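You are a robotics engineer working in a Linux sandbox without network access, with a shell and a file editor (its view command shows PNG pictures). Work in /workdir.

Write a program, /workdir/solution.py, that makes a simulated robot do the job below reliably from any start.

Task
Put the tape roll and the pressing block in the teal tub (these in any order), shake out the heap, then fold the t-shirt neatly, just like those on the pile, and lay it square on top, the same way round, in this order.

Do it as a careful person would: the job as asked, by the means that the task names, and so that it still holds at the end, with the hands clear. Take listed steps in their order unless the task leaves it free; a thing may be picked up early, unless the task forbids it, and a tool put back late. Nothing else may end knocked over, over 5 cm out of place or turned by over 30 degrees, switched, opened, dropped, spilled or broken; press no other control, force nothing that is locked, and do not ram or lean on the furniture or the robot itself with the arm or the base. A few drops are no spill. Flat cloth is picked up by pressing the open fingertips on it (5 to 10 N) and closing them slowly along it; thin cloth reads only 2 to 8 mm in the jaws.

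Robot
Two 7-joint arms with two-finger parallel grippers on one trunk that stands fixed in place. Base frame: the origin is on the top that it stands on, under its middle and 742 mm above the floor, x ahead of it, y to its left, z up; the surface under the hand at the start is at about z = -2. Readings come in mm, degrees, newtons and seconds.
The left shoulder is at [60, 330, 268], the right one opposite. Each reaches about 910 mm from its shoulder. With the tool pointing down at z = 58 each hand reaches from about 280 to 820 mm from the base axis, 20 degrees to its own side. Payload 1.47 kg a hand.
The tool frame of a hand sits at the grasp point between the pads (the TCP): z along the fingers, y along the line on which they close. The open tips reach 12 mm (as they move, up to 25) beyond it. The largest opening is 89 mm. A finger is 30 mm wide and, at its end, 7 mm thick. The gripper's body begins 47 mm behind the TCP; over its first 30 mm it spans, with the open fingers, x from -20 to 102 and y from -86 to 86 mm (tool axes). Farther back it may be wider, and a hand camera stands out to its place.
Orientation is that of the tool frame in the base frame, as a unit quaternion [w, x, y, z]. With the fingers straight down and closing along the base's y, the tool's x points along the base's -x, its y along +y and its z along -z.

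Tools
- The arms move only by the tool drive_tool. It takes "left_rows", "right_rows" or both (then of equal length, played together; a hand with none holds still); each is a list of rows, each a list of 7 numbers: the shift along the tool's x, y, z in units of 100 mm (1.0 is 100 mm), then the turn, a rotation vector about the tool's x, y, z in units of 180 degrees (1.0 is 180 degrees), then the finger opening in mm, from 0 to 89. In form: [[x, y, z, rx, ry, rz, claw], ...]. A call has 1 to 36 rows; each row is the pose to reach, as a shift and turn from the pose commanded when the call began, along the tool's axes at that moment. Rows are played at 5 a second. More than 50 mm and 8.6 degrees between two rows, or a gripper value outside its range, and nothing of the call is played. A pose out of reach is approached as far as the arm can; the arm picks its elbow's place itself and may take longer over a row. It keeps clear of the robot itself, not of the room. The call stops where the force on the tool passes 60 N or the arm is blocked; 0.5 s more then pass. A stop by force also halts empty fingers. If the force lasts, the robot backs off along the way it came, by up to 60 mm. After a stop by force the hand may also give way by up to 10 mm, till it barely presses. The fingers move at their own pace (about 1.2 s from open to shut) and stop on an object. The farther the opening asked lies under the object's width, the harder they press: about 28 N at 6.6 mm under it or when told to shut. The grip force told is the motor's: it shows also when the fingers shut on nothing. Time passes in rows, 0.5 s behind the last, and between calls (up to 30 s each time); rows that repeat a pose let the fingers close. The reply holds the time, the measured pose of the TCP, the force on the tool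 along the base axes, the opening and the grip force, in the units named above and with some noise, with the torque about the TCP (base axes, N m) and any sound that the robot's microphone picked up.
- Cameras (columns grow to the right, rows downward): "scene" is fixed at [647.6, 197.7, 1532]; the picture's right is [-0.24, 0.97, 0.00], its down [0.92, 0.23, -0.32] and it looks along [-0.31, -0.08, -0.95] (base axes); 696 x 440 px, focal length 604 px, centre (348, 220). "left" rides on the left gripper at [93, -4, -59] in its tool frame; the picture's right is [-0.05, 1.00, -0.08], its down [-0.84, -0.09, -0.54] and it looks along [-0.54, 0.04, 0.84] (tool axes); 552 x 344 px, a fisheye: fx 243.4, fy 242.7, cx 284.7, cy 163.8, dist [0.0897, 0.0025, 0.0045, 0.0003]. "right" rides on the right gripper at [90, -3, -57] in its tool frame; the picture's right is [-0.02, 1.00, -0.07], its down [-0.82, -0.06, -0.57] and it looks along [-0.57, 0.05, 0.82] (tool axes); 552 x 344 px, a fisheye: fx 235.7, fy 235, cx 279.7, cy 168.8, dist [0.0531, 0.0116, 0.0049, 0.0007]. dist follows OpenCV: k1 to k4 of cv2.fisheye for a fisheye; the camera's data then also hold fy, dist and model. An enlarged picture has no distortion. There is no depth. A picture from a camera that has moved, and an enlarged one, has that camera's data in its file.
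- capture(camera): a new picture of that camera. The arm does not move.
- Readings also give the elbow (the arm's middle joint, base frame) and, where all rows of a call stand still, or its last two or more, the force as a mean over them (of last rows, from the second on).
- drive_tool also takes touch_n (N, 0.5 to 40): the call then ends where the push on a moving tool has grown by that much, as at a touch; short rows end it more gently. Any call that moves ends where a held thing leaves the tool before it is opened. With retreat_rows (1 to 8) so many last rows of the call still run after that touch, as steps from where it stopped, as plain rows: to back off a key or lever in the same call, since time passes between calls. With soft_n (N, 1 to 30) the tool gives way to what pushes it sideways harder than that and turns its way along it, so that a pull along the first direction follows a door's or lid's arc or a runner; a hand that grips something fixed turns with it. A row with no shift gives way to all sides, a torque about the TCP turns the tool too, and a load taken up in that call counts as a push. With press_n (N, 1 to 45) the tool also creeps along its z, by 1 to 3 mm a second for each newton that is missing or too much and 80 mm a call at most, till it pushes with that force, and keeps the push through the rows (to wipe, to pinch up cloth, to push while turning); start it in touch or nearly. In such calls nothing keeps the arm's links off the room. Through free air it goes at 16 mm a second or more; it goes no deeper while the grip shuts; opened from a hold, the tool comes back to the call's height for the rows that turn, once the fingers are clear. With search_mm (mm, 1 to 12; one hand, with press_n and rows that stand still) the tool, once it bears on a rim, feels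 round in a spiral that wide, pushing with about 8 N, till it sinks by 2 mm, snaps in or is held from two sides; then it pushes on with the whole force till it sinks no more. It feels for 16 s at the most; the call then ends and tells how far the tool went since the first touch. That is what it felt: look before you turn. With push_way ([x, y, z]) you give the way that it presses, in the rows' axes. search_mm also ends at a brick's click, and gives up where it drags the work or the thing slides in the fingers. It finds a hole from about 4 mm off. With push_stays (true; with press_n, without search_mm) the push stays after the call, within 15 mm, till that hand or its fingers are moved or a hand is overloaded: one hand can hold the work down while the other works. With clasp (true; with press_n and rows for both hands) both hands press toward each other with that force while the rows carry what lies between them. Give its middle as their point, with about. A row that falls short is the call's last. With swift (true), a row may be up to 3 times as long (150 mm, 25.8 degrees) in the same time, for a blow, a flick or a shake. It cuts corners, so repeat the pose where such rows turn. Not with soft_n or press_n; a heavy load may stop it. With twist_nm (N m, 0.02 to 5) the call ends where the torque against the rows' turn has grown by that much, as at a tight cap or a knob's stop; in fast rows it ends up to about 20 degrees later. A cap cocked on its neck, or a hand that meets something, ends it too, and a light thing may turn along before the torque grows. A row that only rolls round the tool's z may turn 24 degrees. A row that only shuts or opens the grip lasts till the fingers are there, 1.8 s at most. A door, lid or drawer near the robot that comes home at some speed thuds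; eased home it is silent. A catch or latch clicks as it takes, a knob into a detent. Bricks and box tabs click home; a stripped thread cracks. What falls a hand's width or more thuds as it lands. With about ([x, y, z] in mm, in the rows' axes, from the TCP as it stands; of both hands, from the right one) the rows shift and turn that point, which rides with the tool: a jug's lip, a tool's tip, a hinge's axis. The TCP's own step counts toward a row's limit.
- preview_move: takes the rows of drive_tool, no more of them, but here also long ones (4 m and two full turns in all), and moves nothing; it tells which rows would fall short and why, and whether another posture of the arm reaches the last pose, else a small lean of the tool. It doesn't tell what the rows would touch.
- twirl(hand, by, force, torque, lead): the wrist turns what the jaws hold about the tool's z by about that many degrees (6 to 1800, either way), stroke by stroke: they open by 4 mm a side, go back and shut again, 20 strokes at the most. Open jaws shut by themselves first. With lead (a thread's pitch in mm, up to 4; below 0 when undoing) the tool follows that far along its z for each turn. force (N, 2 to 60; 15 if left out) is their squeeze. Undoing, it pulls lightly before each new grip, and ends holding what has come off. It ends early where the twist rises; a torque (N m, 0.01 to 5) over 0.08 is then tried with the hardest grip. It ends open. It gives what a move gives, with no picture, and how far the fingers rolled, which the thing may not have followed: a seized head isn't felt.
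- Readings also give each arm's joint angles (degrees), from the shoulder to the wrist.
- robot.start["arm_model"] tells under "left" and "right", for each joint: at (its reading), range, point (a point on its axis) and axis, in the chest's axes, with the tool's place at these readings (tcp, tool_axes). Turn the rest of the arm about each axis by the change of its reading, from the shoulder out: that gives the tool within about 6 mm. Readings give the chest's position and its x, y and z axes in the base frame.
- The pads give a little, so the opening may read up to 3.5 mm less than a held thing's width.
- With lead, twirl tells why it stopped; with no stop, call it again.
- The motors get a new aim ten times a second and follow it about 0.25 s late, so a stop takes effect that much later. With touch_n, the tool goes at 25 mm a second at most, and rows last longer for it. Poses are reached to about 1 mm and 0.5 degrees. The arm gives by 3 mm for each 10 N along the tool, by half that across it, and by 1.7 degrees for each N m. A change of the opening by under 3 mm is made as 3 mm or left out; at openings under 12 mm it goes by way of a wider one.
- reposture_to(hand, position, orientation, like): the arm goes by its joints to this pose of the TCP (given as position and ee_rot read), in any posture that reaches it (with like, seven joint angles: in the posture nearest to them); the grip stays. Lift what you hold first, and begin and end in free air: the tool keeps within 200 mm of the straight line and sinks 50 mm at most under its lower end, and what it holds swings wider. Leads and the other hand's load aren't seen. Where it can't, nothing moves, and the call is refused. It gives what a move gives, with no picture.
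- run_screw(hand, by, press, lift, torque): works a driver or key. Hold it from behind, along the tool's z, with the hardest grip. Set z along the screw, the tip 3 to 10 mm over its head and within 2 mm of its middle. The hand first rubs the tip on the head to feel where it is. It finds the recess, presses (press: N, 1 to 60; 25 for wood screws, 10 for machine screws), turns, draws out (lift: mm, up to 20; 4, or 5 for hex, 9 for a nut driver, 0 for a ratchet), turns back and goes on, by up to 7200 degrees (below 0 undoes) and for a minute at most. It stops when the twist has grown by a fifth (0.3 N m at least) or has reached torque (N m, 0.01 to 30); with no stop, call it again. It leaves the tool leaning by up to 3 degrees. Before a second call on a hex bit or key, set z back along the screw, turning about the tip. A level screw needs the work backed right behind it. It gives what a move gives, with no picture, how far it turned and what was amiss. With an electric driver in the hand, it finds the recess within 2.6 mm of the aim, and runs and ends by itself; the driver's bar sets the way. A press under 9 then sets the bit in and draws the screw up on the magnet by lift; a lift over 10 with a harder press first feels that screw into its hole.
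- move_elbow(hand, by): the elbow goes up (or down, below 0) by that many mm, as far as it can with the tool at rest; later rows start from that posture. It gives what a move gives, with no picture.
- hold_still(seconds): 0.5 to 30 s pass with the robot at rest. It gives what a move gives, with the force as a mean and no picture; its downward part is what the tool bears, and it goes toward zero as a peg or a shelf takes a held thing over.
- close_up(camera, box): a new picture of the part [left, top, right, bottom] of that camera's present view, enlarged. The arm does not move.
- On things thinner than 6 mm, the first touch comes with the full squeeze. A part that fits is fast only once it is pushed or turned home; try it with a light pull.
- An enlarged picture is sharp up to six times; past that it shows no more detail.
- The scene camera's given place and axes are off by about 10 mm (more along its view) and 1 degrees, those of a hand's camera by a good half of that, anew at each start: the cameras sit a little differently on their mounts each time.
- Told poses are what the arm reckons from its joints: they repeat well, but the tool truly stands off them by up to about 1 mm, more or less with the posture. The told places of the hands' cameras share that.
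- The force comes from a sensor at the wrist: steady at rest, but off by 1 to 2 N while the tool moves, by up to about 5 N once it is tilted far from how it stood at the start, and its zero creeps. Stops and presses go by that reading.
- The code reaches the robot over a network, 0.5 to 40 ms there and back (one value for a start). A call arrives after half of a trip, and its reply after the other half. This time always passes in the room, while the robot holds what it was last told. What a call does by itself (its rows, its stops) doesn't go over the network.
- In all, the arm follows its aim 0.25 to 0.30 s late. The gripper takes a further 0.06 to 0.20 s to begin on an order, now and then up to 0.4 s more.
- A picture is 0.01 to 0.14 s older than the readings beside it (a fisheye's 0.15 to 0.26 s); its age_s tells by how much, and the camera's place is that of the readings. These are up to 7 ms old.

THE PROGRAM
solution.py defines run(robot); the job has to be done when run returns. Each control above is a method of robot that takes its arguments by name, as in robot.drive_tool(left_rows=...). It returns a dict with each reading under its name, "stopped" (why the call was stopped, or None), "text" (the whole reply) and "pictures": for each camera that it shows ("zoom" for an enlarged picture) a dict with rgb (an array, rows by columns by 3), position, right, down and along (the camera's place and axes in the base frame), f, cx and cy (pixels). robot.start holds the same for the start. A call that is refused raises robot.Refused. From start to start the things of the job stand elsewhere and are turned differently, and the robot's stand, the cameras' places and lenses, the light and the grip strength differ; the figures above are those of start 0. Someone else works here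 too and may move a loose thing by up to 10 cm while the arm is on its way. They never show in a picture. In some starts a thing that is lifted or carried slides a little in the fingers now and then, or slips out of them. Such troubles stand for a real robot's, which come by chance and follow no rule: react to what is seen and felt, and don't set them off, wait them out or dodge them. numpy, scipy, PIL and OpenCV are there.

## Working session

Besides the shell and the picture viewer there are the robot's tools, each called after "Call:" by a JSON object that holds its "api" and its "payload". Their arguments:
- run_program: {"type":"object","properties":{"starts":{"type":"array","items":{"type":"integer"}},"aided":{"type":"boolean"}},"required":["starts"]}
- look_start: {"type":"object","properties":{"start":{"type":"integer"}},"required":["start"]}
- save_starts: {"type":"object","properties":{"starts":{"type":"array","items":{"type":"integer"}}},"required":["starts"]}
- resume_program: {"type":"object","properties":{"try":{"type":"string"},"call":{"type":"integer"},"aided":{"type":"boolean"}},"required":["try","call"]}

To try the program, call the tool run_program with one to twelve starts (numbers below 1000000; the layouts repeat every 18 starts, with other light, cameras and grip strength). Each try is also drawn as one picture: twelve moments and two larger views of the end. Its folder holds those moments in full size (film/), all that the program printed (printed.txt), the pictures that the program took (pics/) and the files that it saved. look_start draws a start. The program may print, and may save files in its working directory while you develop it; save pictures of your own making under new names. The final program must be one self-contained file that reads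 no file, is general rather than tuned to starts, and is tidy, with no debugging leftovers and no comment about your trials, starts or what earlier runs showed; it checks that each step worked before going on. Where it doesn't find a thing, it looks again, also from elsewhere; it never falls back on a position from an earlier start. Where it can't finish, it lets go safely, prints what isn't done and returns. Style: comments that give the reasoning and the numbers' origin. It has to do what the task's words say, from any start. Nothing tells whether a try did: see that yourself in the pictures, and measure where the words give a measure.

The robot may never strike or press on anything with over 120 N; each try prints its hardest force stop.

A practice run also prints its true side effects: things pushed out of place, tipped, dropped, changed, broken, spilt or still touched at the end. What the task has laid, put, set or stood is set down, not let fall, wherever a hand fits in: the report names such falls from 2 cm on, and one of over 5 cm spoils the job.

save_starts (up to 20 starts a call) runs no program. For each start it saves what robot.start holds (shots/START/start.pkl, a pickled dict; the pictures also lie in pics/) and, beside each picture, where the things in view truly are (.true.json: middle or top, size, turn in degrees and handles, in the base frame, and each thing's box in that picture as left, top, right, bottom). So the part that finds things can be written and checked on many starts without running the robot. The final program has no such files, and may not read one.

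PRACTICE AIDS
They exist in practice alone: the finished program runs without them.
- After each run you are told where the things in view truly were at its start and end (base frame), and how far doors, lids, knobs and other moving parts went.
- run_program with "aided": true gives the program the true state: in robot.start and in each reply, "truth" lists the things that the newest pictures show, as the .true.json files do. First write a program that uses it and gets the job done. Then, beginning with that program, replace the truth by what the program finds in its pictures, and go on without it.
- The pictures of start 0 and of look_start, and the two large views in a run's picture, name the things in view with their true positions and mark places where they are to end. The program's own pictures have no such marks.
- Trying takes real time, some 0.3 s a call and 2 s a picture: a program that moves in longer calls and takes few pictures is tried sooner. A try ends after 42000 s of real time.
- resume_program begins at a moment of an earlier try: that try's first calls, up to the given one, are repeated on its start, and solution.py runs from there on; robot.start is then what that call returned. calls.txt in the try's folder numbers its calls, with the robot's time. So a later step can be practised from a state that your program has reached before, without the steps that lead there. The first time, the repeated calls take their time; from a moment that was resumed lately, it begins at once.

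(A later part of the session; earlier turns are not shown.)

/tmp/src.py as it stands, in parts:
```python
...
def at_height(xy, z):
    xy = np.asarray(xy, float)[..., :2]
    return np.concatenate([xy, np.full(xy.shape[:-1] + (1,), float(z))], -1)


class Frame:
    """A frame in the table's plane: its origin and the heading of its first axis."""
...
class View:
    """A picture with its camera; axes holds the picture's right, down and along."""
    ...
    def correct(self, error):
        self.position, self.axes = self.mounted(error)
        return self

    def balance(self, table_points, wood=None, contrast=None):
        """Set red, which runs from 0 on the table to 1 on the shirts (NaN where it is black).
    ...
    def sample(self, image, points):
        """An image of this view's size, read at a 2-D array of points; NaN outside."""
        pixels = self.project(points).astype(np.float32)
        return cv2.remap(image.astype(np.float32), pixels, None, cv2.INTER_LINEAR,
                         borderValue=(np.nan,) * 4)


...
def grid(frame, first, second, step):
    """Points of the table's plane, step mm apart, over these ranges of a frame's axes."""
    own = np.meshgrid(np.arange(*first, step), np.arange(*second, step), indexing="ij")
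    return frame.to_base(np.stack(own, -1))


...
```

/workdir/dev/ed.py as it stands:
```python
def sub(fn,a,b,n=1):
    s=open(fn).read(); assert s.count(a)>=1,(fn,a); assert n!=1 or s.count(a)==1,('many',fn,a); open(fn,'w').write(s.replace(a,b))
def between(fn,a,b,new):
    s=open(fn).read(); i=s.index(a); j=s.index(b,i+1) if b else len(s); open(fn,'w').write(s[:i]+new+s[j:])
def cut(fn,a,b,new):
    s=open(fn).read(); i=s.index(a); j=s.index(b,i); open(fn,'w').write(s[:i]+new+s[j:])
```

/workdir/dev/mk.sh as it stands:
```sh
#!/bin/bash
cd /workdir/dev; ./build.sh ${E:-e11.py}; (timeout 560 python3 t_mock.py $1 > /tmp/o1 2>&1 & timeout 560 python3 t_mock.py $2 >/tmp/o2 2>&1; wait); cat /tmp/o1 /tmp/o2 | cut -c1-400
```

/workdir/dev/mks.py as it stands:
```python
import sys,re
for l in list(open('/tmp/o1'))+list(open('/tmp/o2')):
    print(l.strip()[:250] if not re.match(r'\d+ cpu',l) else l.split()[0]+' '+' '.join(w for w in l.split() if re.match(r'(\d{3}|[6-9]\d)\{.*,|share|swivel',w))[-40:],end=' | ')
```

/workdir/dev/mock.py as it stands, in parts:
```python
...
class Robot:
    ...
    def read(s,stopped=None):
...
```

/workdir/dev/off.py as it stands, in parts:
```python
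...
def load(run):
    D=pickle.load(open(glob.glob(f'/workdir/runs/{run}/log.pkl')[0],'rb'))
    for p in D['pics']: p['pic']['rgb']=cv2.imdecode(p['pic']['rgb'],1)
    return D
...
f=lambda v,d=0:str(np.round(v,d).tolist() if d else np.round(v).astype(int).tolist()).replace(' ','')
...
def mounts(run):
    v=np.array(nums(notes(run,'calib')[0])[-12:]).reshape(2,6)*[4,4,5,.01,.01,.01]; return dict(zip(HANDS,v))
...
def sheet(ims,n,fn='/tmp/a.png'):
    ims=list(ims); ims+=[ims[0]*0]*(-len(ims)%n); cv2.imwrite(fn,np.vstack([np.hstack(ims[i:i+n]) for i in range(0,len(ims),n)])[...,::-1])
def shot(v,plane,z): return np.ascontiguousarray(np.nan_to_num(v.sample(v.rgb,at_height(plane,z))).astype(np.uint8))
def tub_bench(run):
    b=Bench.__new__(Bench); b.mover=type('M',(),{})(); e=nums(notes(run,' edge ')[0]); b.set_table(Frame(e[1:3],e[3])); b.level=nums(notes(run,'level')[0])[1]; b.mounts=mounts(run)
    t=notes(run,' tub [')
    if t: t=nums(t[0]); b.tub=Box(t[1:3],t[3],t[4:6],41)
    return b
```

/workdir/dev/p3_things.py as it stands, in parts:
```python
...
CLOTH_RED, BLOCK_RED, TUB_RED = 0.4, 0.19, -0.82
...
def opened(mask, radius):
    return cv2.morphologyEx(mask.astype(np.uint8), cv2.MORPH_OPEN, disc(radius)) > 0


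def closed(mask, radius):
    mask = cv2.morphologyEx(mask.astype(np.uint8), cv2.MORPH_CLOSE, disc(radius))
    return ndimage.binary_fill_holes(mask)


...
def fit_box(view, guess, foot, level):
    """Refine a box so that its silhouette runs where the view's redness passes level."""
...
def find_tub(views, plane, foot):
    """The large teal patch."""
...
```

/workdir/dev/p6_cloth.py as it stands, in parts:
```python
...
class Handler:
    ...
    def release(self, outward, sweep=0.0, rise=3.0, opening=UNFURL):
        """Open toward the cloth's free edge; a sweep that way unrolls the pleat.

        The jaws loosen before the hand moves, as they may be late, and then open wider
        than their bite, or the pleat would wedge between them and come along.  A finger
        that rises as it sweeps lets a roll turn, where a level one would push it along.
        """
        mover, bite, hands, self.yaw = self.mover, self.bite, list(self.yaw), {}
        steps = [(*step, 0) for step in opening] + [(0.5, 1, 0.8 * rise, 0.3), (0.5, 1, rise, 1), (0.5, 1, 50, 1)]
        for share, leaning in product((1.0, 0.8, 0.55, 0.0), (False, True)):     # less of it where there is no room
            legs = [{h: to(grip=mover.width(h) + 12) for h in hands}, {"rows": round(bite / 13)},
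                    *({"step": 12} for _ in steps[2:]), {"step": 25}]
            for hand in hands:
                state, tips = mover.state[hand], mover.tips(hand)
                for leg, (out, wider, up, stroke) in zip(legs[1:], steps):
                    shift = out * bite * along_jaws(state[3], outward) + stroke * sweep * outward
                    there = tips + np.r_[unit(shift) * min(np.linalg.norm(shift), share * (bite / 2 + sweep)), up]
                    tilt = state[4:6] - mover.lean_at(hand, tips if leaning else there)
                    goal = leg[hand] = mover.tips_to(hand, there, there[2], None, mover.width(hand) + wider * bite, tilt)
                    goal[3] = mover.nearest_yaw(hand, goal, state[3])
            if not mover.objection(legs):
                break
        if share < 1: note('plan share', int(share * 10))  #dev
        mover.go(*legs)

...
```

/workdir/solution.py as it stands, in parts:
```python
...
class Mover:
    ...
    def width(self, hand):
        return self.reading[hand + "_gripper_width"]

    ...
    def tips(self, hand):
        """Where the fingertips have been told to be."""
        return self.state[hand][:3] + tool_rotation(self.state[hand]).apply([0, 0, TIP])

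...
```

```bash
cd /workdir/dev; grep -c HOP p6_cloth.py p8_fold.py; head -6 /tmp/o1 | cut -c1-140; grep "^\*" ../runs/023_start103/log.txt | grep -v option | head -24 | cut -c1-130; cat p5_tub.py
```

```text
p6_cloth.py:1
p8_fold.py:1
0 cpu 1 t 37 cloth 14 [110.   0.] -12.0 0 2{258,-282} 2{258,-282}
1 cpu 7 t 38 cloth 16 [140.  20.] -16.0 0 43{234,-286} 43{234,-286}
2 cpu 1 t 37 cloth 14 [110. -20.] 4.0 0 2{274,-266} 2{274,-266}
3 cpu 1 t 36 cloth 14 [130. -10.] -16.0 0 2{254,-286} 2{254,-286}
4 cpu 1 t 37 cloth 14 [120. -20.] -8.0 0 2{262,-278} 2{262,-278}
5 cpu 1 t 36 cloth 14 [120. -10.] -16.0 0 17{254,-106}10 17{254,-106}10
* #18 calib 1013 588 0.9 [-0.2, -1.0, 1.5, 0.3, 0.0, 0.7, -0.2, 0.8, 1.1, 0.3, 0.6, -0.0]
* #18 edge [600.0, 0.0] 5.8 5.7
* #21 level -2.0 [-0.1, 0.0, 0.6] -3.0
* #26 tub [471.8, -356.9] 4.5 [190.7, 145.4]
* #26 block score 0.4
* #26 rest []
* #32 block score 0.8
* #37 block score 0.9
* #37 block [516.2, -58.7] 66.1 [121.9, 46.6]
* #43 check tub 0 43183
* #46 down 4.4 [0.1, 0.0, -0.3]
* #72 tub [472.6, -362.0] 4.4 [191.6, 145.8]
* #72 block score 0.9
* #72 block in [-0.4, -31.5] -0.4 -18.4
* #72 rest []
* #78 tape score 1.2
* #83 tape score 1.1
* #83 tape [527.5, -160.6]
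* #87 lane [-8.4, 69.9]
* #89 check tub 764 45961
* #91 down 4.6 [0.4, -0.1, 0.4]
* #128 tub [471.8, -361.3] 4.4 [189.6, 145.5]
* #128 block score 0.9
* #128 block in [0.4, -31.5] -0.3 -18.3
# ---------------------------------------------------------------- into the tub

CARRY = TUB_HEIGHT + 8      # a carried thing just clears the rim, so a slip is no long fall


class Stower:
    """Puts the block along one side of the tub, and the tape in the lane beside it."""

    hand = "right"

    def __init__(self, bench):
        self.bench, self.mover = bench, bench.mover
        self.tried = []         # the places at which the hand has looked for a thing
        self.doubted = np.inf   # where the tub stood when it last seemed to have been moved
        self.lifted = None      # the hand's state when it had just lifted what it holds

    def move(self, xy, height, yaw=None, grip=None, **leg):
        return {self.hand: self.bench.over(self.hand, xy, height, yaw, grip), **leg}

    def height(self):
        return self.mover.tips(self.hand)[2] - self.bench.level

    def look_from_above(self, xy, height, yaw, grip=None):
        self.mover.travel({**self.move(xy, height, yaw, grip), **self.bench.aside(OTHER[self.hand])})
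        return self.bench.look(self.hand)

    def see_tub(self, yaw):
        """Look down on the tub, follow it if it has been moved, and measure it."""
        bench = self.bench
        for _ in range(3):
            view = self.look_from_above(bench.tub.origin, 200, yaw)
            rough = find_tub([view], bench.plane, bench.level)
            fitted = fit_box(view, rough or bench.tub, bench.level, TUB_RED)
            if fitted:
                bench.tub = fitted
                note('tub', fitted.origin, fitted.angle, fitted.size)  #dev
                return view
            bench.tub = bench.search(find_tub, "tub")
        raise Trouble("the tub can't be made out")

    def contents(self):
        """The block and the tape, or None for each that isn't in the tub."""
        view, tub = self.see_tub(-180), self.bench.tub
        plane = grid(tub, (-170, 170), (-140, 140), 2)
        floor, inside, rest = self.bench.level + TUB_FLOOR, tub.distance(plane) < -12, view.red > 0
        block = find_block([view], plane, floor, inside)
        if block:
            block = fit_box(view, block, floor, BLOCK_RED) or block
            note('block in', tub.to_own(block.origin), wrap(block.angle - tub.angle, 180), tub.distance(block.corners()).max())  #dev
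            rest &= ~view.silhouette(block.solid(floor, 4, 4))
            if tub.distance(block.corners()).max() > 0:     # it leans on the rim
                block = None
        # What else is reddish within the rim is the tape, whichever way up it is.
        tape = blobs(opened(view.sample(rest, at_height(plane, floor + 30)) > 0.5, 1) & inside, 110)
        note('rest', [int(t.sum()) for t in blobs(opened(view.sample(rest, at_height(plane, floor + 30)) > 0.5, 1) & inside)][:2])  #dev
        return block, plane[tape[0]].mean(0) if tape else None

    def find(self, finder, what, enlarged=False):
        """A thing off the pile.  A likeness counts less on the heap, and where it has misled before."""
        def weighed(views, plane, foot):
            heap = opened(closed(redness(views, plane, foot + 20) > CLOTH_RED, 2), 18)
            doubts = sum((np.linalg.norm(plane - xy, axis=-1) < 20 for xy in self.tried[-3:]), 2 * heap)
            return finder(views, plane, foot, 0.85 ** doubts * (self.bench.pile.distance(plane) > 20))

        return self.bench.search(weighed, what, enlarged)

    def find_again(self, finder, xy, yaw):
        """Look from close by, as someone may have moved the thing while the arm was on its way.

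        Returns the view, the thing, and how high it rests: after a slip, that may be on the rim.
        """
        bench, height = self.bench, 110 + 40 * (len(self.tried) % 3)
        self.tried.append(xy)
        view, off = self.look_from_above(xy, height, yaw, OPEN), np.linalg.norm(bench.plane - xy, axis=-1)
        for rest, where in ((0, off < 20), (TUB_HEIGHT, (off < 45) & (abs(bench.tub.distance(bench.plane)) < 20))):
            found = finder([view], bench.plane, bench.level + rest, where)
            if found is not None:
                return view, found, rest
        raise Trouble("the thing is no longer where it was")

    def grasp(self, xy, yaw, rest, height, widths):
        """Close on a thing with the fingertips this high over its foot, and lift it."""
        mover = self.mover
        mover.go(self.move(xy, rest + height + 55, yaw, widths[1] + 8), PAUSE)
        if mover.go(self.move(xy, rest + height), touch_n=6):
            # The thing may lie on the heap.  The jaws grow longer as they shut, so the hand backs off.
            mover.go(self.move(xy, self.height() + 9))
        for leg in ({self.hand: to(grip=0)}, self.move(xy, max(height + CARRY, self.height() + 10), step=25)):
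            mover.go(leg)
            if not widths[0] < mover.width(self.hand) < widths[1]:
                raise Trouble("the grasp missed")
        self.lifted, self.tried = mover.state[self.hand].copy(), []

    def draw_clear(self, block, yaw):
        """Press on the block and draw it away from the tub's wall, to make room for a finger."""
        mover, tub = self.mover, self.bench.tub
        shift = tub.origin - block.origin
        if tub.distance(block.origin) > -TUB_WALL / 2:
            shift = -40 * unit(shift)
        spot = block.origin - 6 * unit(shift)       # pressed behind its middle, it doesn't tip over
        mover.go(self.move(spot, BLOCK_HEIGHT + 50, yaw, 0, rows=6))
        if not mover.go(self.move(spot, BLOCK_HEIGHT - 10, step=3), touch_n=3):
            raise Trouble("the block is no longer where it was")
        mover.go(self.move(spot + shift, self.height(), step=3), press_n=5)
        mover.go(self.move(mover.tips(self.hand), CLEAR + 20))

    def set_down(self, entry, place, yaw, height):
        """Lower the held thing into the tub at entry, shift it to place and let go."""
        mover, floor = self.mover, height + TUB_FLOOR
        mover.go(self.move(entry, height + CARRY, yaw, step=30), PAUSE)
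        self.check_tub()
        if mover.go(self.move(entry, floor + 7), touch_n=5) and self.height() > floor + 16:
            raise Trouble("something is in the way in the tub")
        if np.linalg.norm(place - entry) > 2:
            mover.go(self.move(place, self.height()), touch_n=4)
        mover.go(self.move(mover.tips(self.hand), floor - 6, step=2), touch_n=3)
        note('down', self.height() - height, mover.force(self.hand))  #dev
        self.lifted = None
        mover.go({self.hand: to(grip=mover.width(self.hand) + 8)})
        mover.go(self.move(mover.tips(self.hand), CLEAR, step=15))

    def stow_block(self, tape):
        bench = self.bench
        block = self.find(find_block, "block")
        yaw = wrap(block.angle, 180) - 180
        view, block, rest = self.find_again(find_block, block.origin, yaw)
        block = fit_box(view, block, bench.level + rest, BLOCK_RED) or block
        note('block', block.origin, block.angle, block.size)  #dev
        tub, yaw = bench.tub, yaw + wrap(block.angle - yaw, 180)
        fingers = block.to_base(list(product((-15, 0, 15), (-40, -30, -20, 20, 30, 40))))
        if not rest and np.abs(tub.distance(fingers) + TUB_WALL / 2).min() < TUB_WALL:
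            note('draw clear')  #dev
            self.draw_clear(block, yaw)
            return
        self.grasp(block.origin, yaw, rest, 17, (29, 52))
        # 14 mm stay between block and wall, for the finger and its opening.
        shift = tub.size[1] / 2 - TUB_WALL / 2 - self.mover.width(self.hand) / 2 - 14
        side = -1 if tape is None else -np.sign(tub.to_own(tape)[1])
        place = tub.to_base([0, side * shift])
        self.set_down(tub.origin if tape is None else place, place, wrap(tub.angle, 180) - 180, 17)

    def stow_tape(self, block):
        bench = self.bench
        tape = self.find(find_tape, "tape", enlarged=True)
        # The jaws close along the tub's nearest wall, which may leave no room for a finger.
        beside = np.argmax(np.abs(bench.tub.to_own(tape)) - bench.tub.size / 2)
        yaw = wrap(bench.tub.angle, 180) - 180 + 90 * beside
        _, tape, rest = self.find_again(find_tape, tape, yaw)
        note('tape', tape)  #dev
        self.grasp(tape, yaw, rest, 2, (38, 62))
        place = bench.tub.to_base([0, np.mean(self.lane(block))])
        note('lane', self.lane(block))  #dev
        self.set_down(place, place, wrap(bench.tub.angle, 180) - 90, 2)

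    def lane(self, block):
        """The two sides of the free lane beside the block, across the tub."""
        tub = self.bench.tub
        side = -np.sign(tub.to_own(block.origin)[1])
        return side * np.array([(side * tub.to_own(block.corners())[:, 1]).max(), (tub.size[1] - TUB_WALL) / 2])

    def check_tub(self):
        """Make sure, from just over it, that the tub is still where it was measured."""
        tub, view = self.bench.tub, self.bench.look(self.hand)
        if np.linalg.norm(tub.origin - self.doubted) < 6:       # measuring it again has cleared that doubt
            return
        teal, expected = opened(view.red < TUB_RED, 3), view.silhouette(tub.solid(self.bench.level, 8, 8))
        note('check tub', (teal & ~expected).sum(), (teal & expected).sum())  #dev
        if (teal & ~expected).sum() >= 0.04 * teal.sum():
            self.doubted = tub.origin
            raise Trouble("the tub seems to have been moved")

    def put_back(self):
        """Set whatever is still in the jaws down where it came from, and open them."""
        mover, hand = self.mover, self.hand
        if mover.state[hand][6] == 0:
            mover.go({"rows": 4})       # jaws that have lost their thing are still shutting
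            if self.lifted is not None and mover.width(hand) > 12:
                mover.go({hand: to(z=self.lifted[2])}, {hand: self.lifted, "step": 30})
                mover.go(self.move(mover.tips(hand), 0), touch_n=4)
            mover.go({hand: to(grip=mover.width(hand) + 15)})
        self.lifted = None

    def stow_both(self):
        for _ in range(12):
            try:
                block, tape = self.contents()
                if block is None or tape is None and np.ptp(self.lane(block)) < TAPE_WIDTH + 8:
                    self.stow_block(tape)
                elif tape is None:
                    self.stow_tape(block)
                else:
                    return
            except MISHAPS as trouble:
                print("Trying again at the tub:", trouble)
                self.put_back()
        raise Trouble("the tape and the block are not both in the tub")
```

```bash
cd /workdir/dev; sed -n '/^def fit_box/,/^def /p' p3_things.py; sed -n '/^def find_tub/,/^def /p' p3_things.py; sed -n '/#91 down/,/#128 tub/p' ../runs/023_start103/log.txt | cut -c1-100 | head -24; ls ../runs/023_start103/pics | grep png | sed -n 20,56p | tr '\n' ' '; cat ../runs/023_start103/pics/$(ls ../runs/023_start103/pics | grep json | sed -n 30p) | tr -d ' \n' | cut -c1-400
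```

```text
def fit_box(view, guess, foot, level):
    """Refine a box so that its silhouette runs where the view's redness passes level."""
    half, top = guess.size / 2 + 40, foot + guess.height
    plane = grid(guess, (-half[0], half[0]), (-half[1], half[1]), 0.7)
    red = view.sample(view.red, at_height(plane, top))
    mask = closed(opened(red / level > 1, 2), 2)
    seen = ndimage.binary_erosion(np.isfinite(red), iterations=4)
    points = plane[mask & ~ndimage.binary_erosion(mask) & seen]
    points = points[np.abs(guess.distance(points)) < 22]
    if len(points) < guess.size.sum():
        return None

    def misses(values):
        rays = Box(values[:2], values[2], values[3:], guess.height).solid(foot) - view.position
        shadow = view.position[:2] + rays[:, :2] * (top - view.position[2]) / rays[:, 2:]
        normals = towards(values[2] + np.arange(0, 360, 10)).T
        return (points @ normals.T - (shadow @ normals.T).max(0)).max(1)

    values = np.r_[guess.origin, guess.angle, guess.size]
    for tolerance in (4.0, 1.0):
        values = least_squares(misses, values, loss="cauchy", f_scale=tolerance).x
    # Half of the circumference has to be there, and about the size that was expected.
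    if (np.abs(misses(values)) < 2).sum() * 0.7 < values[3:].sum() \
            or np.abs(values[3:] - guess.size).max() > 25:
        return None
    return Box(values[:2], values[2], values[3:], guess.height)


def find_tub(views, plane, foot):
def find_tub(views, plane, foot):
    """The large teal patch."""
    teal = closed(opened(redness(views, plane, foot + TUB_HEIGHT) < TUB_RED, 1), 6)
    for part in blobs(teal, 2000):
        tub = box_round(plane[part], TUB_HEIGHT)
        if 160 < tub.size[0] < 250 and 110 < tub.size[1] < 190:
            return tub
    return None


def find_block(views, plane, foot, where=True):
* #91 down 4.6 [0.4, -0.1, 0.4]
  #92 176.2|183 drive<set_down l[430,340,252]F0,0,0 w88.7 r[470,-332,28]F0,0,0 w55.6   T 339,-63,-1 
  #93 177.8|185 drive<set_down l[430,340,252]F0,0,0 w88.7 r[470,-332,98]F0,0,0 w55.6   T 339,-63,-1 
  #94 181.2|188 drive<travel l[430,340,252]F0,0,0 w88.7 r[473,-361,222]F0,0,0 w55.6   T 339,-63,-1 3
  #96 182.8|190 drive<reach l[453,190,254]F0,0,0 w88.7 r[454,-189,254]F0,0,0 w55.6   T 339,-63,-1 31
  #97 188.5|194 take_posture<travel l[454,190,253]F0,0,0 w88.7 r[454,-190,253]F0,0,0 w55.6   T 339,-
  #98 192.7|197 take_posture<travel l[454,190,253]F0,0,0 w88.7 r[454,-190,254]F0,0,0 w55.6   T 339,-
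  #99 194.3|200 drive<reach l[420,150,430]F0,-1,1 w88.7 r[420,-149,430]F1,-1,0 w88.7   T 339,-63,-1 
  #102 196.0|203 drive<reach l[454,190,254]F0,0,0 w88.7 r[454,-190,254]F0,0,0 w88.7   T 339,-63,-1 3
  #103 200.2|206 take_posture<travel l[454,190,254]F0,0,0 w88.7 r[454,-190,254]F0,0,0 w88.7   T 339,
  #104 205.9|211 take_posture<travel l[454,190,254]F0,0,0 w88.7 r[454,-190,254]F0,0,0 w88.7   T 339,
  #105 207.4|213 drive<reach l[429,340,252]F0,0,0 w88.7 r[474,-359,222]F0,0,0 w88.7   T 339,-63,-1 3
  #107 209.1|215 drive<reach l[454,190,254]F0,0,0 w88.7 r[454,-190,254]F0,0,0 w88.7   T 339,-63,-1 3
  #108 214.7|219 take_posture<travel l[454,190,254]F0,0,0 w88.7 r[454,-190,254]F0,0,0 w88.7   T 339,
  #109 219.0|223 take_posture<travel l[454,190,254]F0,0,0 w88.7 r[454,-190,253]F0,0,0 w88.7   T 339,
  #110 220.6|224 drive<reach l[420,150,430]F0,-1,0 w88.7 r[419,-150,430]F1,-1,0 w88.7   T 339,-63,-1
  #113 222.3|227 drive<reach l[454,190,254]F0,0,0 w88.7 r[453,-190,254]F0,0,0 w88.7   T 339,-63,-1 3
  #114 226.6|230 take_posture<travel l[454,190,254]F0,0,0 w88.7 r[454,-190,254]F0,0,0 w88.7   T 339,
  #115 232.2|235 take_posture<travel l[454,190,254]F0,0,0 w88.7 r[454,-190,254]F0,0,0 w88.7   T 339,
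  #116 233.7|237 drive<reach l[430,340,252]F0,0,0 w88.7 r[475,-360,222]F0,0,0 w88.7   T 339,-63,-1 3
  #118 235.4|239 drive<reach l[454,189,254]F0,0,0 w88.7 r[453,-189,254]F0,0,0 w88.7   T 339,-63,-1 3
  #119 241.1|244 take_posture<travel l[454,190,254]F0,0,0 w88.7 r[454,-190,254]F0,0,0 w88.7   T 339,
  #120 245.3|247 take_posture<travel l[454,190,254]F0,0,0 w88.7 r[454,-190,253]F0,0,0 w88.7   T 339,
  #121 246.9|249 drive<reach l[420,150,430]F0,-1,1 w88.7 r[420,-150,430]F0,-1,0 w88.7   T 339,-63,-1
070_left.png 071_right.png 078_right.png 084_left.png 085_right.png 092_right.png 098_zoom.png 099_zoom.png 106_right.png 113_right.png 120_right.png 126_left.png 127_right.png 133_right.png 139_left.png 140_right.png 146_right.png 152_left.png 153_right.png 159_right.png 161_zoom.png 163_zoom.png 169_zoom.png 170_zoom.png 183_right.png 185_right.png 187_right.png 189_right.png 200_left.png 202_left.png 204_left.png 212_left.png 213_right.png 218_left.png 225_left.png 226_right.png 228_left.png {"position":[560.5,-365.0,280.4],"right":[0.0141,-0.9989,-0.0453],"down":[-0.8245,-0.0372,0.5647],"along":[-0.5658,0.0294,-0.8241],"f":252.0,"cx":267.3,"cy":161.7,"fy":251.3,"dist":[0.0468,0.0207,-0.0018,0.0006],"model":"fisheye","age_s":0.231}
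```

```bash
cd /workdir/dev; cat > t_tub103.py <<'E'
from off import *
import json
run='023_start103'; b=tub_bench(run); F=sorted(glob.glob(f'../runs/{run}/pics/*_right.png'))
def pv(fn): p=json.load(open(fn[:-3]+'json')); p['rgb']=cv2.imread(fn)[...,::-1]; return View(p)
w0=at_height(grid(Frame([620,0],0),(-600,-10),(-450,450),8),0); first=pv([x for x in F if '000_' not in x][0]).balance(w0); wood=at_height(grid(b.table,(-600,-10),(-450,450),8),b.level)
R=[]
for n in (78,120,133,146,159):
    v=pv(f'../runs/{run}/pics/{n:03d}_right.png').correct(b.mounts['right']).balance(wood,first.wood,first.contrast); g=find_tub([v],b.plane,b.level); fit=fit_box(v,g or b.tub,b.level,TUB_RED)
    print(n,g and (f(g.origin),f(g.size),round(g.angle)),fit and f(fit.size)); g=g or b.tub
    half=g.size/2+40; pl=grid(g,(-half[0],half[0]),(-half[1],half[1]),0.7); red=v.sample(v.red,at_height(pl,b.level+41)); m=closed(opened(red/TUB_RED>1,2),2)
    im=shot(v,pl,b.level+41); im[m&~ndimage.binary_erosion(m)]=(255,0,255); R.append(cv2.resize(im,(300,360)))
sheet(R,5)
E
python3 t_tub103.py
```

```text
78 ('[472,-362]', '[194,146]', 5) [189,145]
120 ('[472,-361]', '[192,146]', 5) [189,146]
133 ('[473,-362]', '[194,147]', 4) [191,146]
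146 ('[473,-361]', '[194,146]', 4) [191,146]
159 ('[472,-361]', '[192,146]', 4) None
```

View /tmp/a.png

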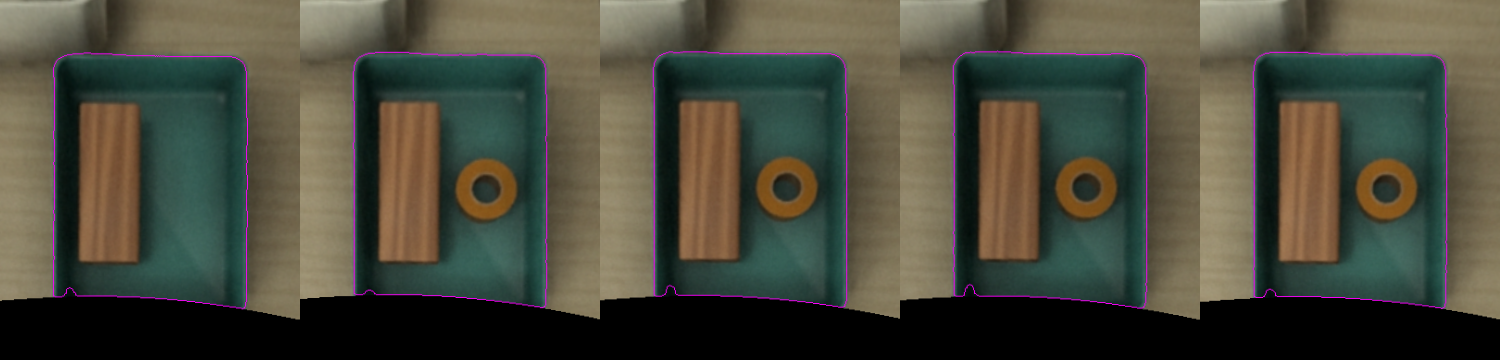

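```bash
cd /workdir/dev; python3 - <<'E'
from ed import *
sub('p3_things.py','''        return (points @ normals.T - (shadow @ normals.T).max(0)).max(1)
''','''        # The guessed size counts like one point, which decides where a side is out of view.
        return np.r_[(points @ normals.T - (shadow @ normals.T).max(0)).max(1), values[3:] - guess.size]
''')
E
python3 t_tub103.py; cat > final.sh <<'E'
#!/bin/sh
cd /workdir/dev; cat p[0-9]_*.py | grep -v '#dev *$' > ../solution.py; python3 -m py_compile ../solution.py
E
chmod +x final.sh; ./final.sh; wc ../solution.py; grep -nE "note\(|snap\(|SPY|things|gl\b" ../solution.py; python3 -m pyflakes ../solution.py 2>&1 | head; awk 'length>120' ../solution.py; cat p0_head.py p2_view.py p3_things.py | grep -v '#dev *$'
```

```text
78 ('[472,-362]', '[194,146]', 5) [194,145]
120 ('[472,-361]', '[192,146]', 5) [192,146]
133 ('[473,-362]', '[194,147]', 4) [194,146]
146 ('[473,-361]', '[194,146]', 4) [194,146]
159 ('[472,-361]', '[192,146]', 4) [192,145]
  1967  12193 101496 ../solution.py
347:        things = {"post's foot": (off_axis - 56, 65), "post": (off_axis - 15, np.inf),
351:        for name, (outside, top) in things.items():
577:# ---------------------------------------------------------------- the rigid things and the pile
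579:# Sizes are the things' usual ones in mm; the fits find what they are this time.
python3.13: No module named pyflakes
                    goal = leg[hand] = mover.tips_to(hand, there, there[2], None, mover.width(hand) + wider * bite, tilt)
"""Clear the table into the tub, shake out the t-shirt, fold it and stack it."""
from itertools import product
from typing import NamedTuple

import cv2
import numpy as np
from scipy import ndimage
from scipy.optimize import least_squares, minimize
from scipy.spatial import cKDTree
from scipy.spatial.transform import Rotation

HANDS = ("left", "right")
SIDE = {"left": 1, "right": -1}
OTHER = {"left": "right", "right": "left"}


class Trouble(Exception):
    """A step did not work; the caller looks again or gives up."""


MISHAPS = (Trouble, ValueError, IndexError, cv2.error)      # fits to a picture that shows nothing fail so


def unit(v):
    return np.asarray(v, float) / (np.linalg.norm(v) + 1e-9)


def heading(v):
    return float(np.degrees(np.arctan2(v[1], v[0])))


def towards(degrees):
    return np.array([np.cos(np.radians(degrees)), np.sin(np.radians(degrees))])


def wrap(degrees, period=360):
    return (degrees + period / 2) % period - period / 2


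def at_height(xy, z):
    xy = np.asarray(xy, float)[..., :2]
    return np.concatenate([xy, np.full(xy.shape[:-1] + (1,), float(z))], -1)


class Frame:
    """A frame in the table's plane: its origin and the heading of its first axis."""

    def __init__(self, origin, angle):
        self.origin, self.angle = np.array(origin[:2], float), float(angle)
        self.axes = np.array([towards(angle), towards(angle + 90)])

    def to_base(self, points):
        return self.origin + np.asarray(points, float) @ self.axes

    def to_own(self, points):
        return (np.asarray(points, float)[..., :2] - self.origin) @ self.axes.T


# ---------------------------------------------------------------- pictures

class View:
    """A picture with its camera; axes holds the picture's right, down and along."""

    def __init__(self, picture):
        self.rgb = np.ascontiguousarray(picture["rgb"], np.uint8)
        self.position = np.array(picture["position"], float)
        self.axes = np.array([picture[k] for k in ("right", "down", "along")], float)
        self.focal = np.array([picture["f"], picture.get("fy", picture["f"])], float)
        self.centre = np.array([picture["cx"], picture["cy"]], float) - 0.5
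        self.dist = picture["dist"] if picture.get("model") == "fisheye" else None
        # In logarithms, shade shifts all three colours alike and drops out of their differences.
        self.log = np.log(cv2.GaussianBlur(self.rgb.astype(np.float32), (0, 0), 0.8) + 3)

    def mounted(self, error):
        """Position and axes if the camera sits off by error (mm and radians, its own axes)."""
        return self.position + error[:3] @ self.axes, cv2.Rodrigues(error[3:])[0] @ self.axes

    def correct(self, error):
        self.position, self.axes = self.mounted(error)
        return self

    def balance(self, table_points, wood=None, contrast=None):
        """Set red, which runs from 0 on the table to 1 on the shirts (NaN where it is black).

        Each camera has its own colour cast and saturation.  Its first picture
        tells them: an eighth of the table is covered with shirts then.
        """
        ratio = self.log[..., 0] - self.log[..., 1]
        ratio[(self.log.max(-1) < np.log(22)) & (ratio < 0.25)] = np.nan
        table = self.sample(ratio, table_points)
        table = table[np.isfinite(table)]
        self.wood = np.median(table) if wood is None else wood
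        for _ in range(3):
            alike = table[np.abs(table - self.wood) < 0.05]
            self.wood = np.median(alike) if len(alike) > 50 else self.wood
        self.contrast = contrast or np.percentile(table, 94) - self.wood
        self.red = (ratio - self.wood) / self.contrast
        return self

    def project(self, points):
        own = (np.asarray(points, float) - self.position) @ self.axes.T
        if self.dist is None:
            return self.centre + self.focal * own[..., :2] / np.maximum(own[..., 2:], 1e-3)
        off_axis = np.linalg.norm(own[..., :2], axis=-1, keepdims=True) + 1e-9
        angle = np.arctan2(off_axis, own[..., 2:])
        bent = angle * np.polyval([*self.dist[::-1], 1.0], angle ** 2)
        return self.centre + self.focal * bent * own[..., :2] / off_axis

    def silhouette(self, points):
        """The pixels that a convex body with these points covers."""
        outline = cv2.convexHull(self.project(points).astype(np.int32))
        return cv2.fillConvexPoly(np.zeros(self.rgb.shape[:2], np.uint8), outline, 1) > 0

    def sample(self, image, points):
        """An image of this view's size, read at a 2-D array of points; NaN outside."""
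        pixels = self.project(points).astype(np.float32)
        return cv2.remap(image.astype(np.float32), pixels, None, cv2.INTER_LINEAR,
                         borderValue=(np.nan,) * 4)


def find_front_edge(views):
    """The table's frame: its origin lies on the front edge, straight ahead of the robot.

    Table and floor are both wood.  But from view to view the floor's planks
    shift, and only a line in the table's own plane stays in its place.
    """
    plane, lines = at_height(grid(Frame([0, 0], 0), (380, 760), (-480, 420), 2), 0), []
    for view in views:
        slope = ndimage.gaussian_filter(view.sample(view.log, plane), (1.5, 8, 0), order=(1, 0, 0), truncate=2)
        size = np.linalg.norm(slope, axis=-1)
        lines.append(np.clip(np.log(size / np.nanmedian(size) + 1e-3), -0.5, 1.2))
    everywhere, best = np.nansum(lines, 0).ravel(), (-np.inf, None)
    for angle in np.arange(-12, 12.1, 0.25):
        strips = (Frame([0, 0], angle).to_own(plane)[..., 0] // 2).astype(int).ravel()
        score = np.bincount(strips, everywhere)
        score = score - ndimage.median_filter(score, 25)
        if score.max() > best[0]:
            best = (score.max(), Frame([(2 * score.argmax() + 1) / towards(angle)[0], 0], angle))
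    return best[1]


def grid(frame, first, second, step):
    """Points of the table's plane, step mm apart, over these ranges of a frame's axes."""
    own = np.meshgrid(np.arange(*first, step), np.arange(*second, step), indexing="ij")
    return frame.to_base(np.stack(own, -1))


def mount_errors(shots, table):
    """How each hand's camera sits off its stated mount, from (hand, view) pairs.

    Features are matched between views from above; with the right mounts, the
    two rays to a feature meet.
    """
    plane = at_height(grid(table, (-560, 0), (-520, 520), 1.3), 20)
    sift, features = cv2.SIFT_create(1500, contrastThreshold=0.008), []
    for hand, view in shots:
        grey = view.sample(view.log.mean(-1), plane)
        usable = ndimage.binary_erosion(np.isfinite(grey), iterations=6)
        grey = np.nan_to_num(128 + 90 * (grey - np.nanmedian(grey)), nan=128)
        keys, looks = sift.detectAndCompute(np.clip(grey, 0, 255).astype(np.uint8),
                                            usable.astype(np.uint8))
        places = table.to_base(np.array([k.pt[::-1] for k in keys]) * 1.3 + [-560, -520])
        features.append((places, looks, (at_height(places, 20) - view.position) @ view.axes.T))
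    pairs, matcher = [], cv2.BFMatcher()
    for a, (places_a, looks_a, rays_a) in enumerate(features):
        for b, (places_b, looks_b, rays_b) in enumerate(features[:a]):
            near = np.linalg.norm(places_a[:, None] - places_b, axis=2) < 70
            found = [(m[0].queryIdx, m[0].trainIdx)
                     for m in matcher.knnMatch(looks_a, looks_b, 2, near.astype(np.uint8))
                     if len(m) == 2 and m[0].distance < min(0.7 * m[1].distance, 230)]
            if found:
                i, j = np.array(found).T
                pairs.append((a, b, rays_a[i], rays_b[j]))
    spread = np.array([4, 4, 5, 0.01, 0.01, 0.01])      # the stated errors of the mounts

    def misses(scaled):
        errors = dict(zip(HANDS, scaled.reshape(2, 6) * spread))
        cameras = [view.mounted(errors[hand]) for hand, view in shots]
        parts = [0.5 * scaled]
        for a, b, rays_a, rays_b in pairs:
            across = np.cross(rays_a @ cameras[a][1], rays_b @ cameras[b][1])
            parts.append(across @ (cameras[a][0] - cameras[b][0]) / np.linalg.norm(across, axis=1))
        return np.concatenate(parts)

    scaled = np.zeros(12)
    for tolerance in (5.0, 2.0, 0.8):
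        scaled = least_squares(misses, scaled, loss="cauchy", f_scale=tolerance).x
    return dict(zip(HANDS, scaled.reshape(2, 6) * spread))


def relief(views, plane, heights):
    """For a plane's 1 mm grid, the height at which two views match best; NaN where none does."""
    greys, matches = [view.log.mean(-1) for view in views], []

    def blur(image, size=7):
        return cv2.GaussianBlur(image, (0, 0), size)

    for z in heights:
        a, b = (view.sample(grey, at_height(plane, z)) for view, grey in zip(views, greys))
        a, b = blur(a, 1) - blur(a, 4), blur(b, 1) - blur(b, 4)
        matches.append(np.nan_to_num(blur(a * b) / np.sqrt(blur(a * a) * blur(b * b) + 1e-12)))
    return np.where(np.max(matches, 0) > 0.7, heights[np.argmax(matches, 0)], np.nan)


# ---------------------------------------------------------------- the rigid things and the pile
#
# Sizes are the things' usual ones in mm; the fits find what they are this time.

BLOCK_SIZE, BLOCK_HEIGHT = (116.0, 44.0), 36.0
TAPE_WIDTH, TAPE_HEIGHT = 50.0, 20.0
TUB_HEIGHT, TUB_WALL, TUB_FLOOR = 41.0, 6.0, 4.0     # the wall counts the rim's lip
PILE_HEIGHT = 46.0                                   # a board and two folded shirts
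BOARD_HEIGHT = 8.0
# Thresholds on a view's red, at about half of each thing's contrast to the table.
CLOTH_RED, BLOCK_RED, TUB_RED = 0.4, 0.19, -0.82


class Box(Frame):
    """A thing with a rectangular footprint; its length lies along the first axis."""

    def __init__(self, origin, angle, size, height):
        super().__init__(origin, angle)
        self.size, self.height = np.array(size, float), height

    def corners(self, margin=0.0):
        return self.to_base([[1, 1], [-1, 1], [-1, -1], [1, -1]] * (self.size / 2 + margin))

    def solid(self, foot, margin=0.0, pieces=1):
        """Points round its bottom and its top, so many pieces to a side."""
        corners = self.corners(margin)
        ring = np.linspace(corners, np.roll(corners, 1, 0), pieces, endpoint=False).reshape(-1, 2)
        return np.vstack([at_height(ring, z) for z in (foot, foot + self.height)])

    def distance(self, points):
        """How far points lie outside the footprint (below 0: inside)."""
        return (np.abs(self.to_own(points)) - self.size / 2).max(-1)


def box_round(points, height):
    origin, size, angle = cv2.minAreaRect(np.asarray(points, np.float32))
    if size[0] < size[1]:
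        size, angle = size[::-1], angle + 90
    return Box(origin, wrap(angle, 180), size, height)


def disc(radius):
    return cv2.getStructuringElement(cv2.MORPH_ELLIPSE, (2 * int(radius) + 1,) * 2)


def opened(mask, radius):
    return cv2.morphologyEx(mask.astype(np.uint8), cv2.MORPH_OPEN, disc(radius)) > 0


def closed(mask, radius):
    mask = cv2.morphologyEx(mask.astype(np.uint8), cv2.MORPH_CLOSE, disc(radius))
    return ndimage.binary_fill_holes(mask)


def blobs(mask, least=1):
    """The connected parts of a mask, the largest first."""
    labels, _ = ndimage.label(mask)
    areas = np.bincount(labels.ravel())[1:]
    return [labels == k + 1 for k in np.argsort(-areas) if areas[k] >= least]


def border(mask, plane):
    """The points of a plane's grid that outline a mask, in order."""
    lines, _ = cv2.findContours(mask.astype(np.uint8), cv2.RETR_EXTERNAL, cv2.CHAIN_APPROX_NONE)
    if not lines:
        return np.zeros((0, 2))
    columns, rows = np.vstack(lines)[:, 0].T
    return plane[rows, columns]


def redness(views, plane, z):
    """What all views that see a point agree on: the weakest of their contrasts."""
    each = np.array([view.sample(view.red, at_height(plane, z)) for view in views])
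    weakest = np.nan_to_num(np.abs(each), nan=9).argmin(0)
    return np.nan_to_num(np.take_along_axis(each, weakest[None], 0)[0])


def fit_box(view, guess, foot, level):
    """Refine a box so that its silhouette runs where the view's redness passes level."""
    half, top = guess.size / 2 + 40, foot + guess.height
    plane = grid(guess, (-half[0], half[0]), (-half[1], half[1]), 0.7)
    red = view.sample(view.red, at_height(plane, top))
    mask = closed(opened(red / level > 1, 2), 2)
    seen = ndimage.binary_erosion(np.isfinite(red), iterations=4)
    points = plane[mask & ~ndimage.binary_erosion(mask) & seen]
    points = points[np.abs(guess.distance(points)) < 22]
    if len(points) < guess.size.sum():
        return None

    def misses(values):
        rays = Box(values[:2], values[2], values[3:], guess.height).solid(foot) - view.position
        shadow = view.position[:2] + rays[:, :2] * (top - view.position[2]) / rays[:, 2:]
        normals = towards(values[2] + np.arange(0, 360, 10)).T
        # The guessed size counts like one point, which decides where a side is out of view.
        return np.r_[(points @ normals.T - (shadow @ normals.T).max(0)).max(1), values[3:] - guess.size]

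    values = np.r_[guess.origin, guess.angle, guess.size]
    for tolerance in (4.0, 1.0):
        values = least_squares(misses, values, loss="cauchy", f_scale=tolerance).x
    # Half of the circumference has to be there, and about the size that was expected.
    if (np.abs(misses(values)) < 2).sum() * 0.7 < values[3:].sum() \
            or np.abs(values[3:] - guess.size).max() > 25:
        return None
    return Box(values[:2], values[2], values[3:], guess.height)


def find_tub(views, plane, foot):
    """The large teal patch."""
    teal = closed(opened(redness(views, plane, foot + TUB_HEIGHT) < TUB_RED, 1), 6)
    for part in blobs(teal, 2000):
        tub = box_round(plane[part], TUB_HEIGHT)
        if 160 < tub.size[0] < 250 and 110 < tub.size[1] < 190:
            return tub
    return None


def find_block(views, plane, foot, where=True):
    """A reddish bar of the block's size with none of that colour beside it (2 mm grid)."""
    red = redness(views, plane, foot + BLOCK_HEIGHT)
    wooden = np.interp(red, [0, 1.7 * BLOCK_RED, 0.76, 0.95], [0, 1, 1, 0])     # paler than the shirts
    offsets = plane[:81, :81] - plane[40, 40]
    best = (0.45, None)
    for angle in range(-90, 90, 6):
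        along, across = np.moveaxis(Frame([0, 0], angle).to_own(offsets), -1, 0)
        parts = [(abs(along) < 52) & (abs(across) < 17), (abs(abs(along) - 73) < 6) & (abs(across) < 17),
                 (abs(along) < 52) & (abs(across - 33) < 5), (abs(along) < 52) & (abs(across + 33) < 5)]
        inside, ends, left, right = (
            cv2.filter2D(wooden, -1, part / part.sum()) for part in parts)
        score = inside - 0.3 * ends - 0.3 * (left + right) - 0.3 * np.maximum(left, right)
        score *= where
        if score.max() > best[0]:
            centre = plane[np.unravel_index(score.argmax(), score.shape)]
            best = (score.max(), Box(centre, angle, BLOCK_SIZE, BLOCK_HEIGHT))
    return best[1]


def find_tape(views, plane, foot, where=True):
    """The middle of a ring with a dark hole.

    The glossy face may mirror a lamp and lose its colour, so the hole counts most.
    """
    top, spokes = foot + TAPE_HEIGHT, towards(np.arange(0, 360, 30)).T
    view = views[-1]
    bright = view.log.max(-1)
    light = cv2.GaussianBlur(view.sample(bright, at_height(plane, top)), (0, 0), 0.7)
    red = redness(views, plane, top)

    def round_about(image, radius):
        return np.array([ndimage.shift(image, s * radius / 2, order=0, cval=np.nan) for s in spokes])

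    # One spoke may fail in a blurred picture; a dark corner of something else fails on more.
    all_round, hole = np.sort(np.nan_to_num(round_about(light, 18) - round_about(light, 8)), axis=0)[:2]
    face, ground = round_about(red.clip(-0.05, 0.45), 18), np.median(round_about(red, 38), axis=0)
    score = np.minimum(hole, 0.4) + np.interp(all_round, [0.3, 0.9], [0, 0.35]) + face.mean(0) - ground.clip(0, 0.45)
    likely = ((hole > 0.05) & (np.median(face, axis=0) > 0) | (all_round > 0.5)) & (ground > -BLOCK_RED)
    score = np.nan_to_num(score) * likely * where
    if score.max() < 0.55:
        return None
    centre = plane[np.unravel_index(score.argmax(), score.shape)]
    spokes, radii = towards(np.arange(0, 360, 10)).T, np.arange(5, 19, 0.25)
    for _ in range(3):
        profile = np.exp(view.sample(bright, at_height(centre + spokes[:, None] * radii[:, None], top)))
        rim = radii[np.nan_to_num(ndimage.gaussian_filter1d(profile, 2, order=1)).argmax(1)]
        circle = np.c_[spokes, np.ones(len(spokes))]
        centre = centre + least_squares(lambda v: circle @ v - rim, [0, 0, 12], loss="soft_l1").x[:2]
    return centre


def find_pile(views, plane, foot):
    """The patch of cloth that is a rectangle with a print on it."""
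    cloth = opened(redness(views, plane, foot + PILE_HEIGHT) > CLOTH_RED, 1)
    best = (0.84, None)
    for part in blobs(opened(closed(cloth, 2), 12), 6000):
        pile = box_round(plane[part], PILE_HEIGHT)
        filled = part.sum() * 4 / pile.size.prod() + min((part & ~cloth).sum() / part.sum(), 0.05)
        if filled > best[0] and pile.size[0] < 270:
            best = (filled, pile)
    return best[1]


def measure_pile(views, guess, foot):
    """The pile's shirts, seen from above, with the first axis from their collars to their folds."""
    plane = grid(guess, (-150, 150), (-135, 135), 1.0)
    red = redness(views, plane, foot + PILE_HEIGHT - 10) > CLOTH_RED     # a shirt is widest at half its height
    parts = blobs(opened(closed(red, 2), 2), 20000)
    if not parts:
        return None
    pile = box_round(plane[parts[0]], PILE_HEIGHT)
    if np.abs(pile.size - guess.size).max() > 30:
        return None
    # The neckline and the sloping shoulders leave the collar's end of the rectangle emptier.
    along = pile.to_own(plane[parts[0]])[:, 0]
    end = pile.size[0] / 2 - 20
    if (along > end).sum() < (along < -end).sum():
        pile = Box(pile.origin, wrap(pile.angle + 180), pile.size, PILE_HEIGHT)
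    return pile


def measure_board(views, pile, foot):
    """The grey board under the pile: on each side, it ends where the table's colour comes back."""
    ends, rims = [], np.arange(4, 52)
    for side in range(4):
        reach, width = np.roll(pile.size, side) / 2
        plane = grid(Frame(pile.origin, pile.angle + 90 * side), (reach + 4, reach + 51.5), (-width, width), 1.0)
        grey = np.fmin.reduce([view.sample(view.red, at_height(plane, foot + BOARD_HEIGHT)) for view in views])
        rise = ndimage.gaussian_filter1d(np.fmin(grey, 0).mean(1), 1.5, order=1, mode="nearest")
        # The blurred edge looks 3 mm nearer than it is, and the pile hides a rim of 10 mm.
        ends.append(reach + (rims[rise.argmax()] + 3 if rise.max() > 0.008 else 10))
    ahead, behind = np.reshape(ends, (2, 2))
    return Box(pile.to_base((ahead - behind) / 2), pile.angle, ahead + behind, BOARD_HEIGHT)
```

```bash
cd /workdir/dev; python3 - <<'E'
from ed import *
sub('p6_cloth.py','''                state, tips = mover.state[hand], mover.tips(hand)
                for leg, (out''','''                state, tips, width = mover.state[hand], mover.tips(hand), mover.width(hand)
                for leg, (out''')
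sub('p6_cloth.py','None, mover.width(hand) + wider * bite, tilt)','None, width + wider * bite, tilt)')
E
./mk.sh "0 1 2 3 4 5 6 7 8" "9 10 11 12 13 14 15 16 17" >/dev/null; python3 mks.py; echo; ./final.sh; mkdir -p old/b024; cp p*.py ../solution.py old/b024/; cd ..; python3 - <<'E'
import ast,builtins,symtable
src=open('solution.py').read(); g={}; exec(src,g)
def walk(t):
    for s in t.get_symbols():
        if s.is_global() and s.is_referenced() and s.get_name() not in g and not hasattr(builtins,s.get_name()): print('undefined',s.get_name(),t.get_name())
    for c in t.get_children(): walk(c)
walk(symtable.symtable(src,'s','exec'))
import re
print('unused',[n for n in list(g)+re.findall(r'def (\w+)',src) if not n.startswith('__') and len(re.findall(r'\b'+n+r'\b',src))<2])
E
awk 'length>120' solution.py
```

```text
0  | 1  | 2  | 3  | 4  | 5 67{164,-196} | 6  | 7 67{176,-184} | 8  | 9  | 10 67{172,-188} 76{182,-188} | 11  | 12  | 13  | 14  | 15  | 16 share5 | 17  | 
unused ['minimize', 'cKDTree']
```

```bash
cd /workdir/dev; sed -i 's/import least_squares, minimize/import least_squares/; /import cKDTree/d' p0_head.py; ./final.sh; cp p*.py ../solution.py old/b024/; head -12 ../solution.py
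```

```text
"""Clear the table into the tub, shake out the t-shirt, fold it and stack it."""
from itertools import product
from typing import NamedTuple

import cv2
import numpy as np
from scipy import ndimage
from scipy.optimize import least_squares
from scipy.spatial.transform import Rotation

HANDS = ("left", "right")
SIDE = {"left": 1, "right": -1}
```

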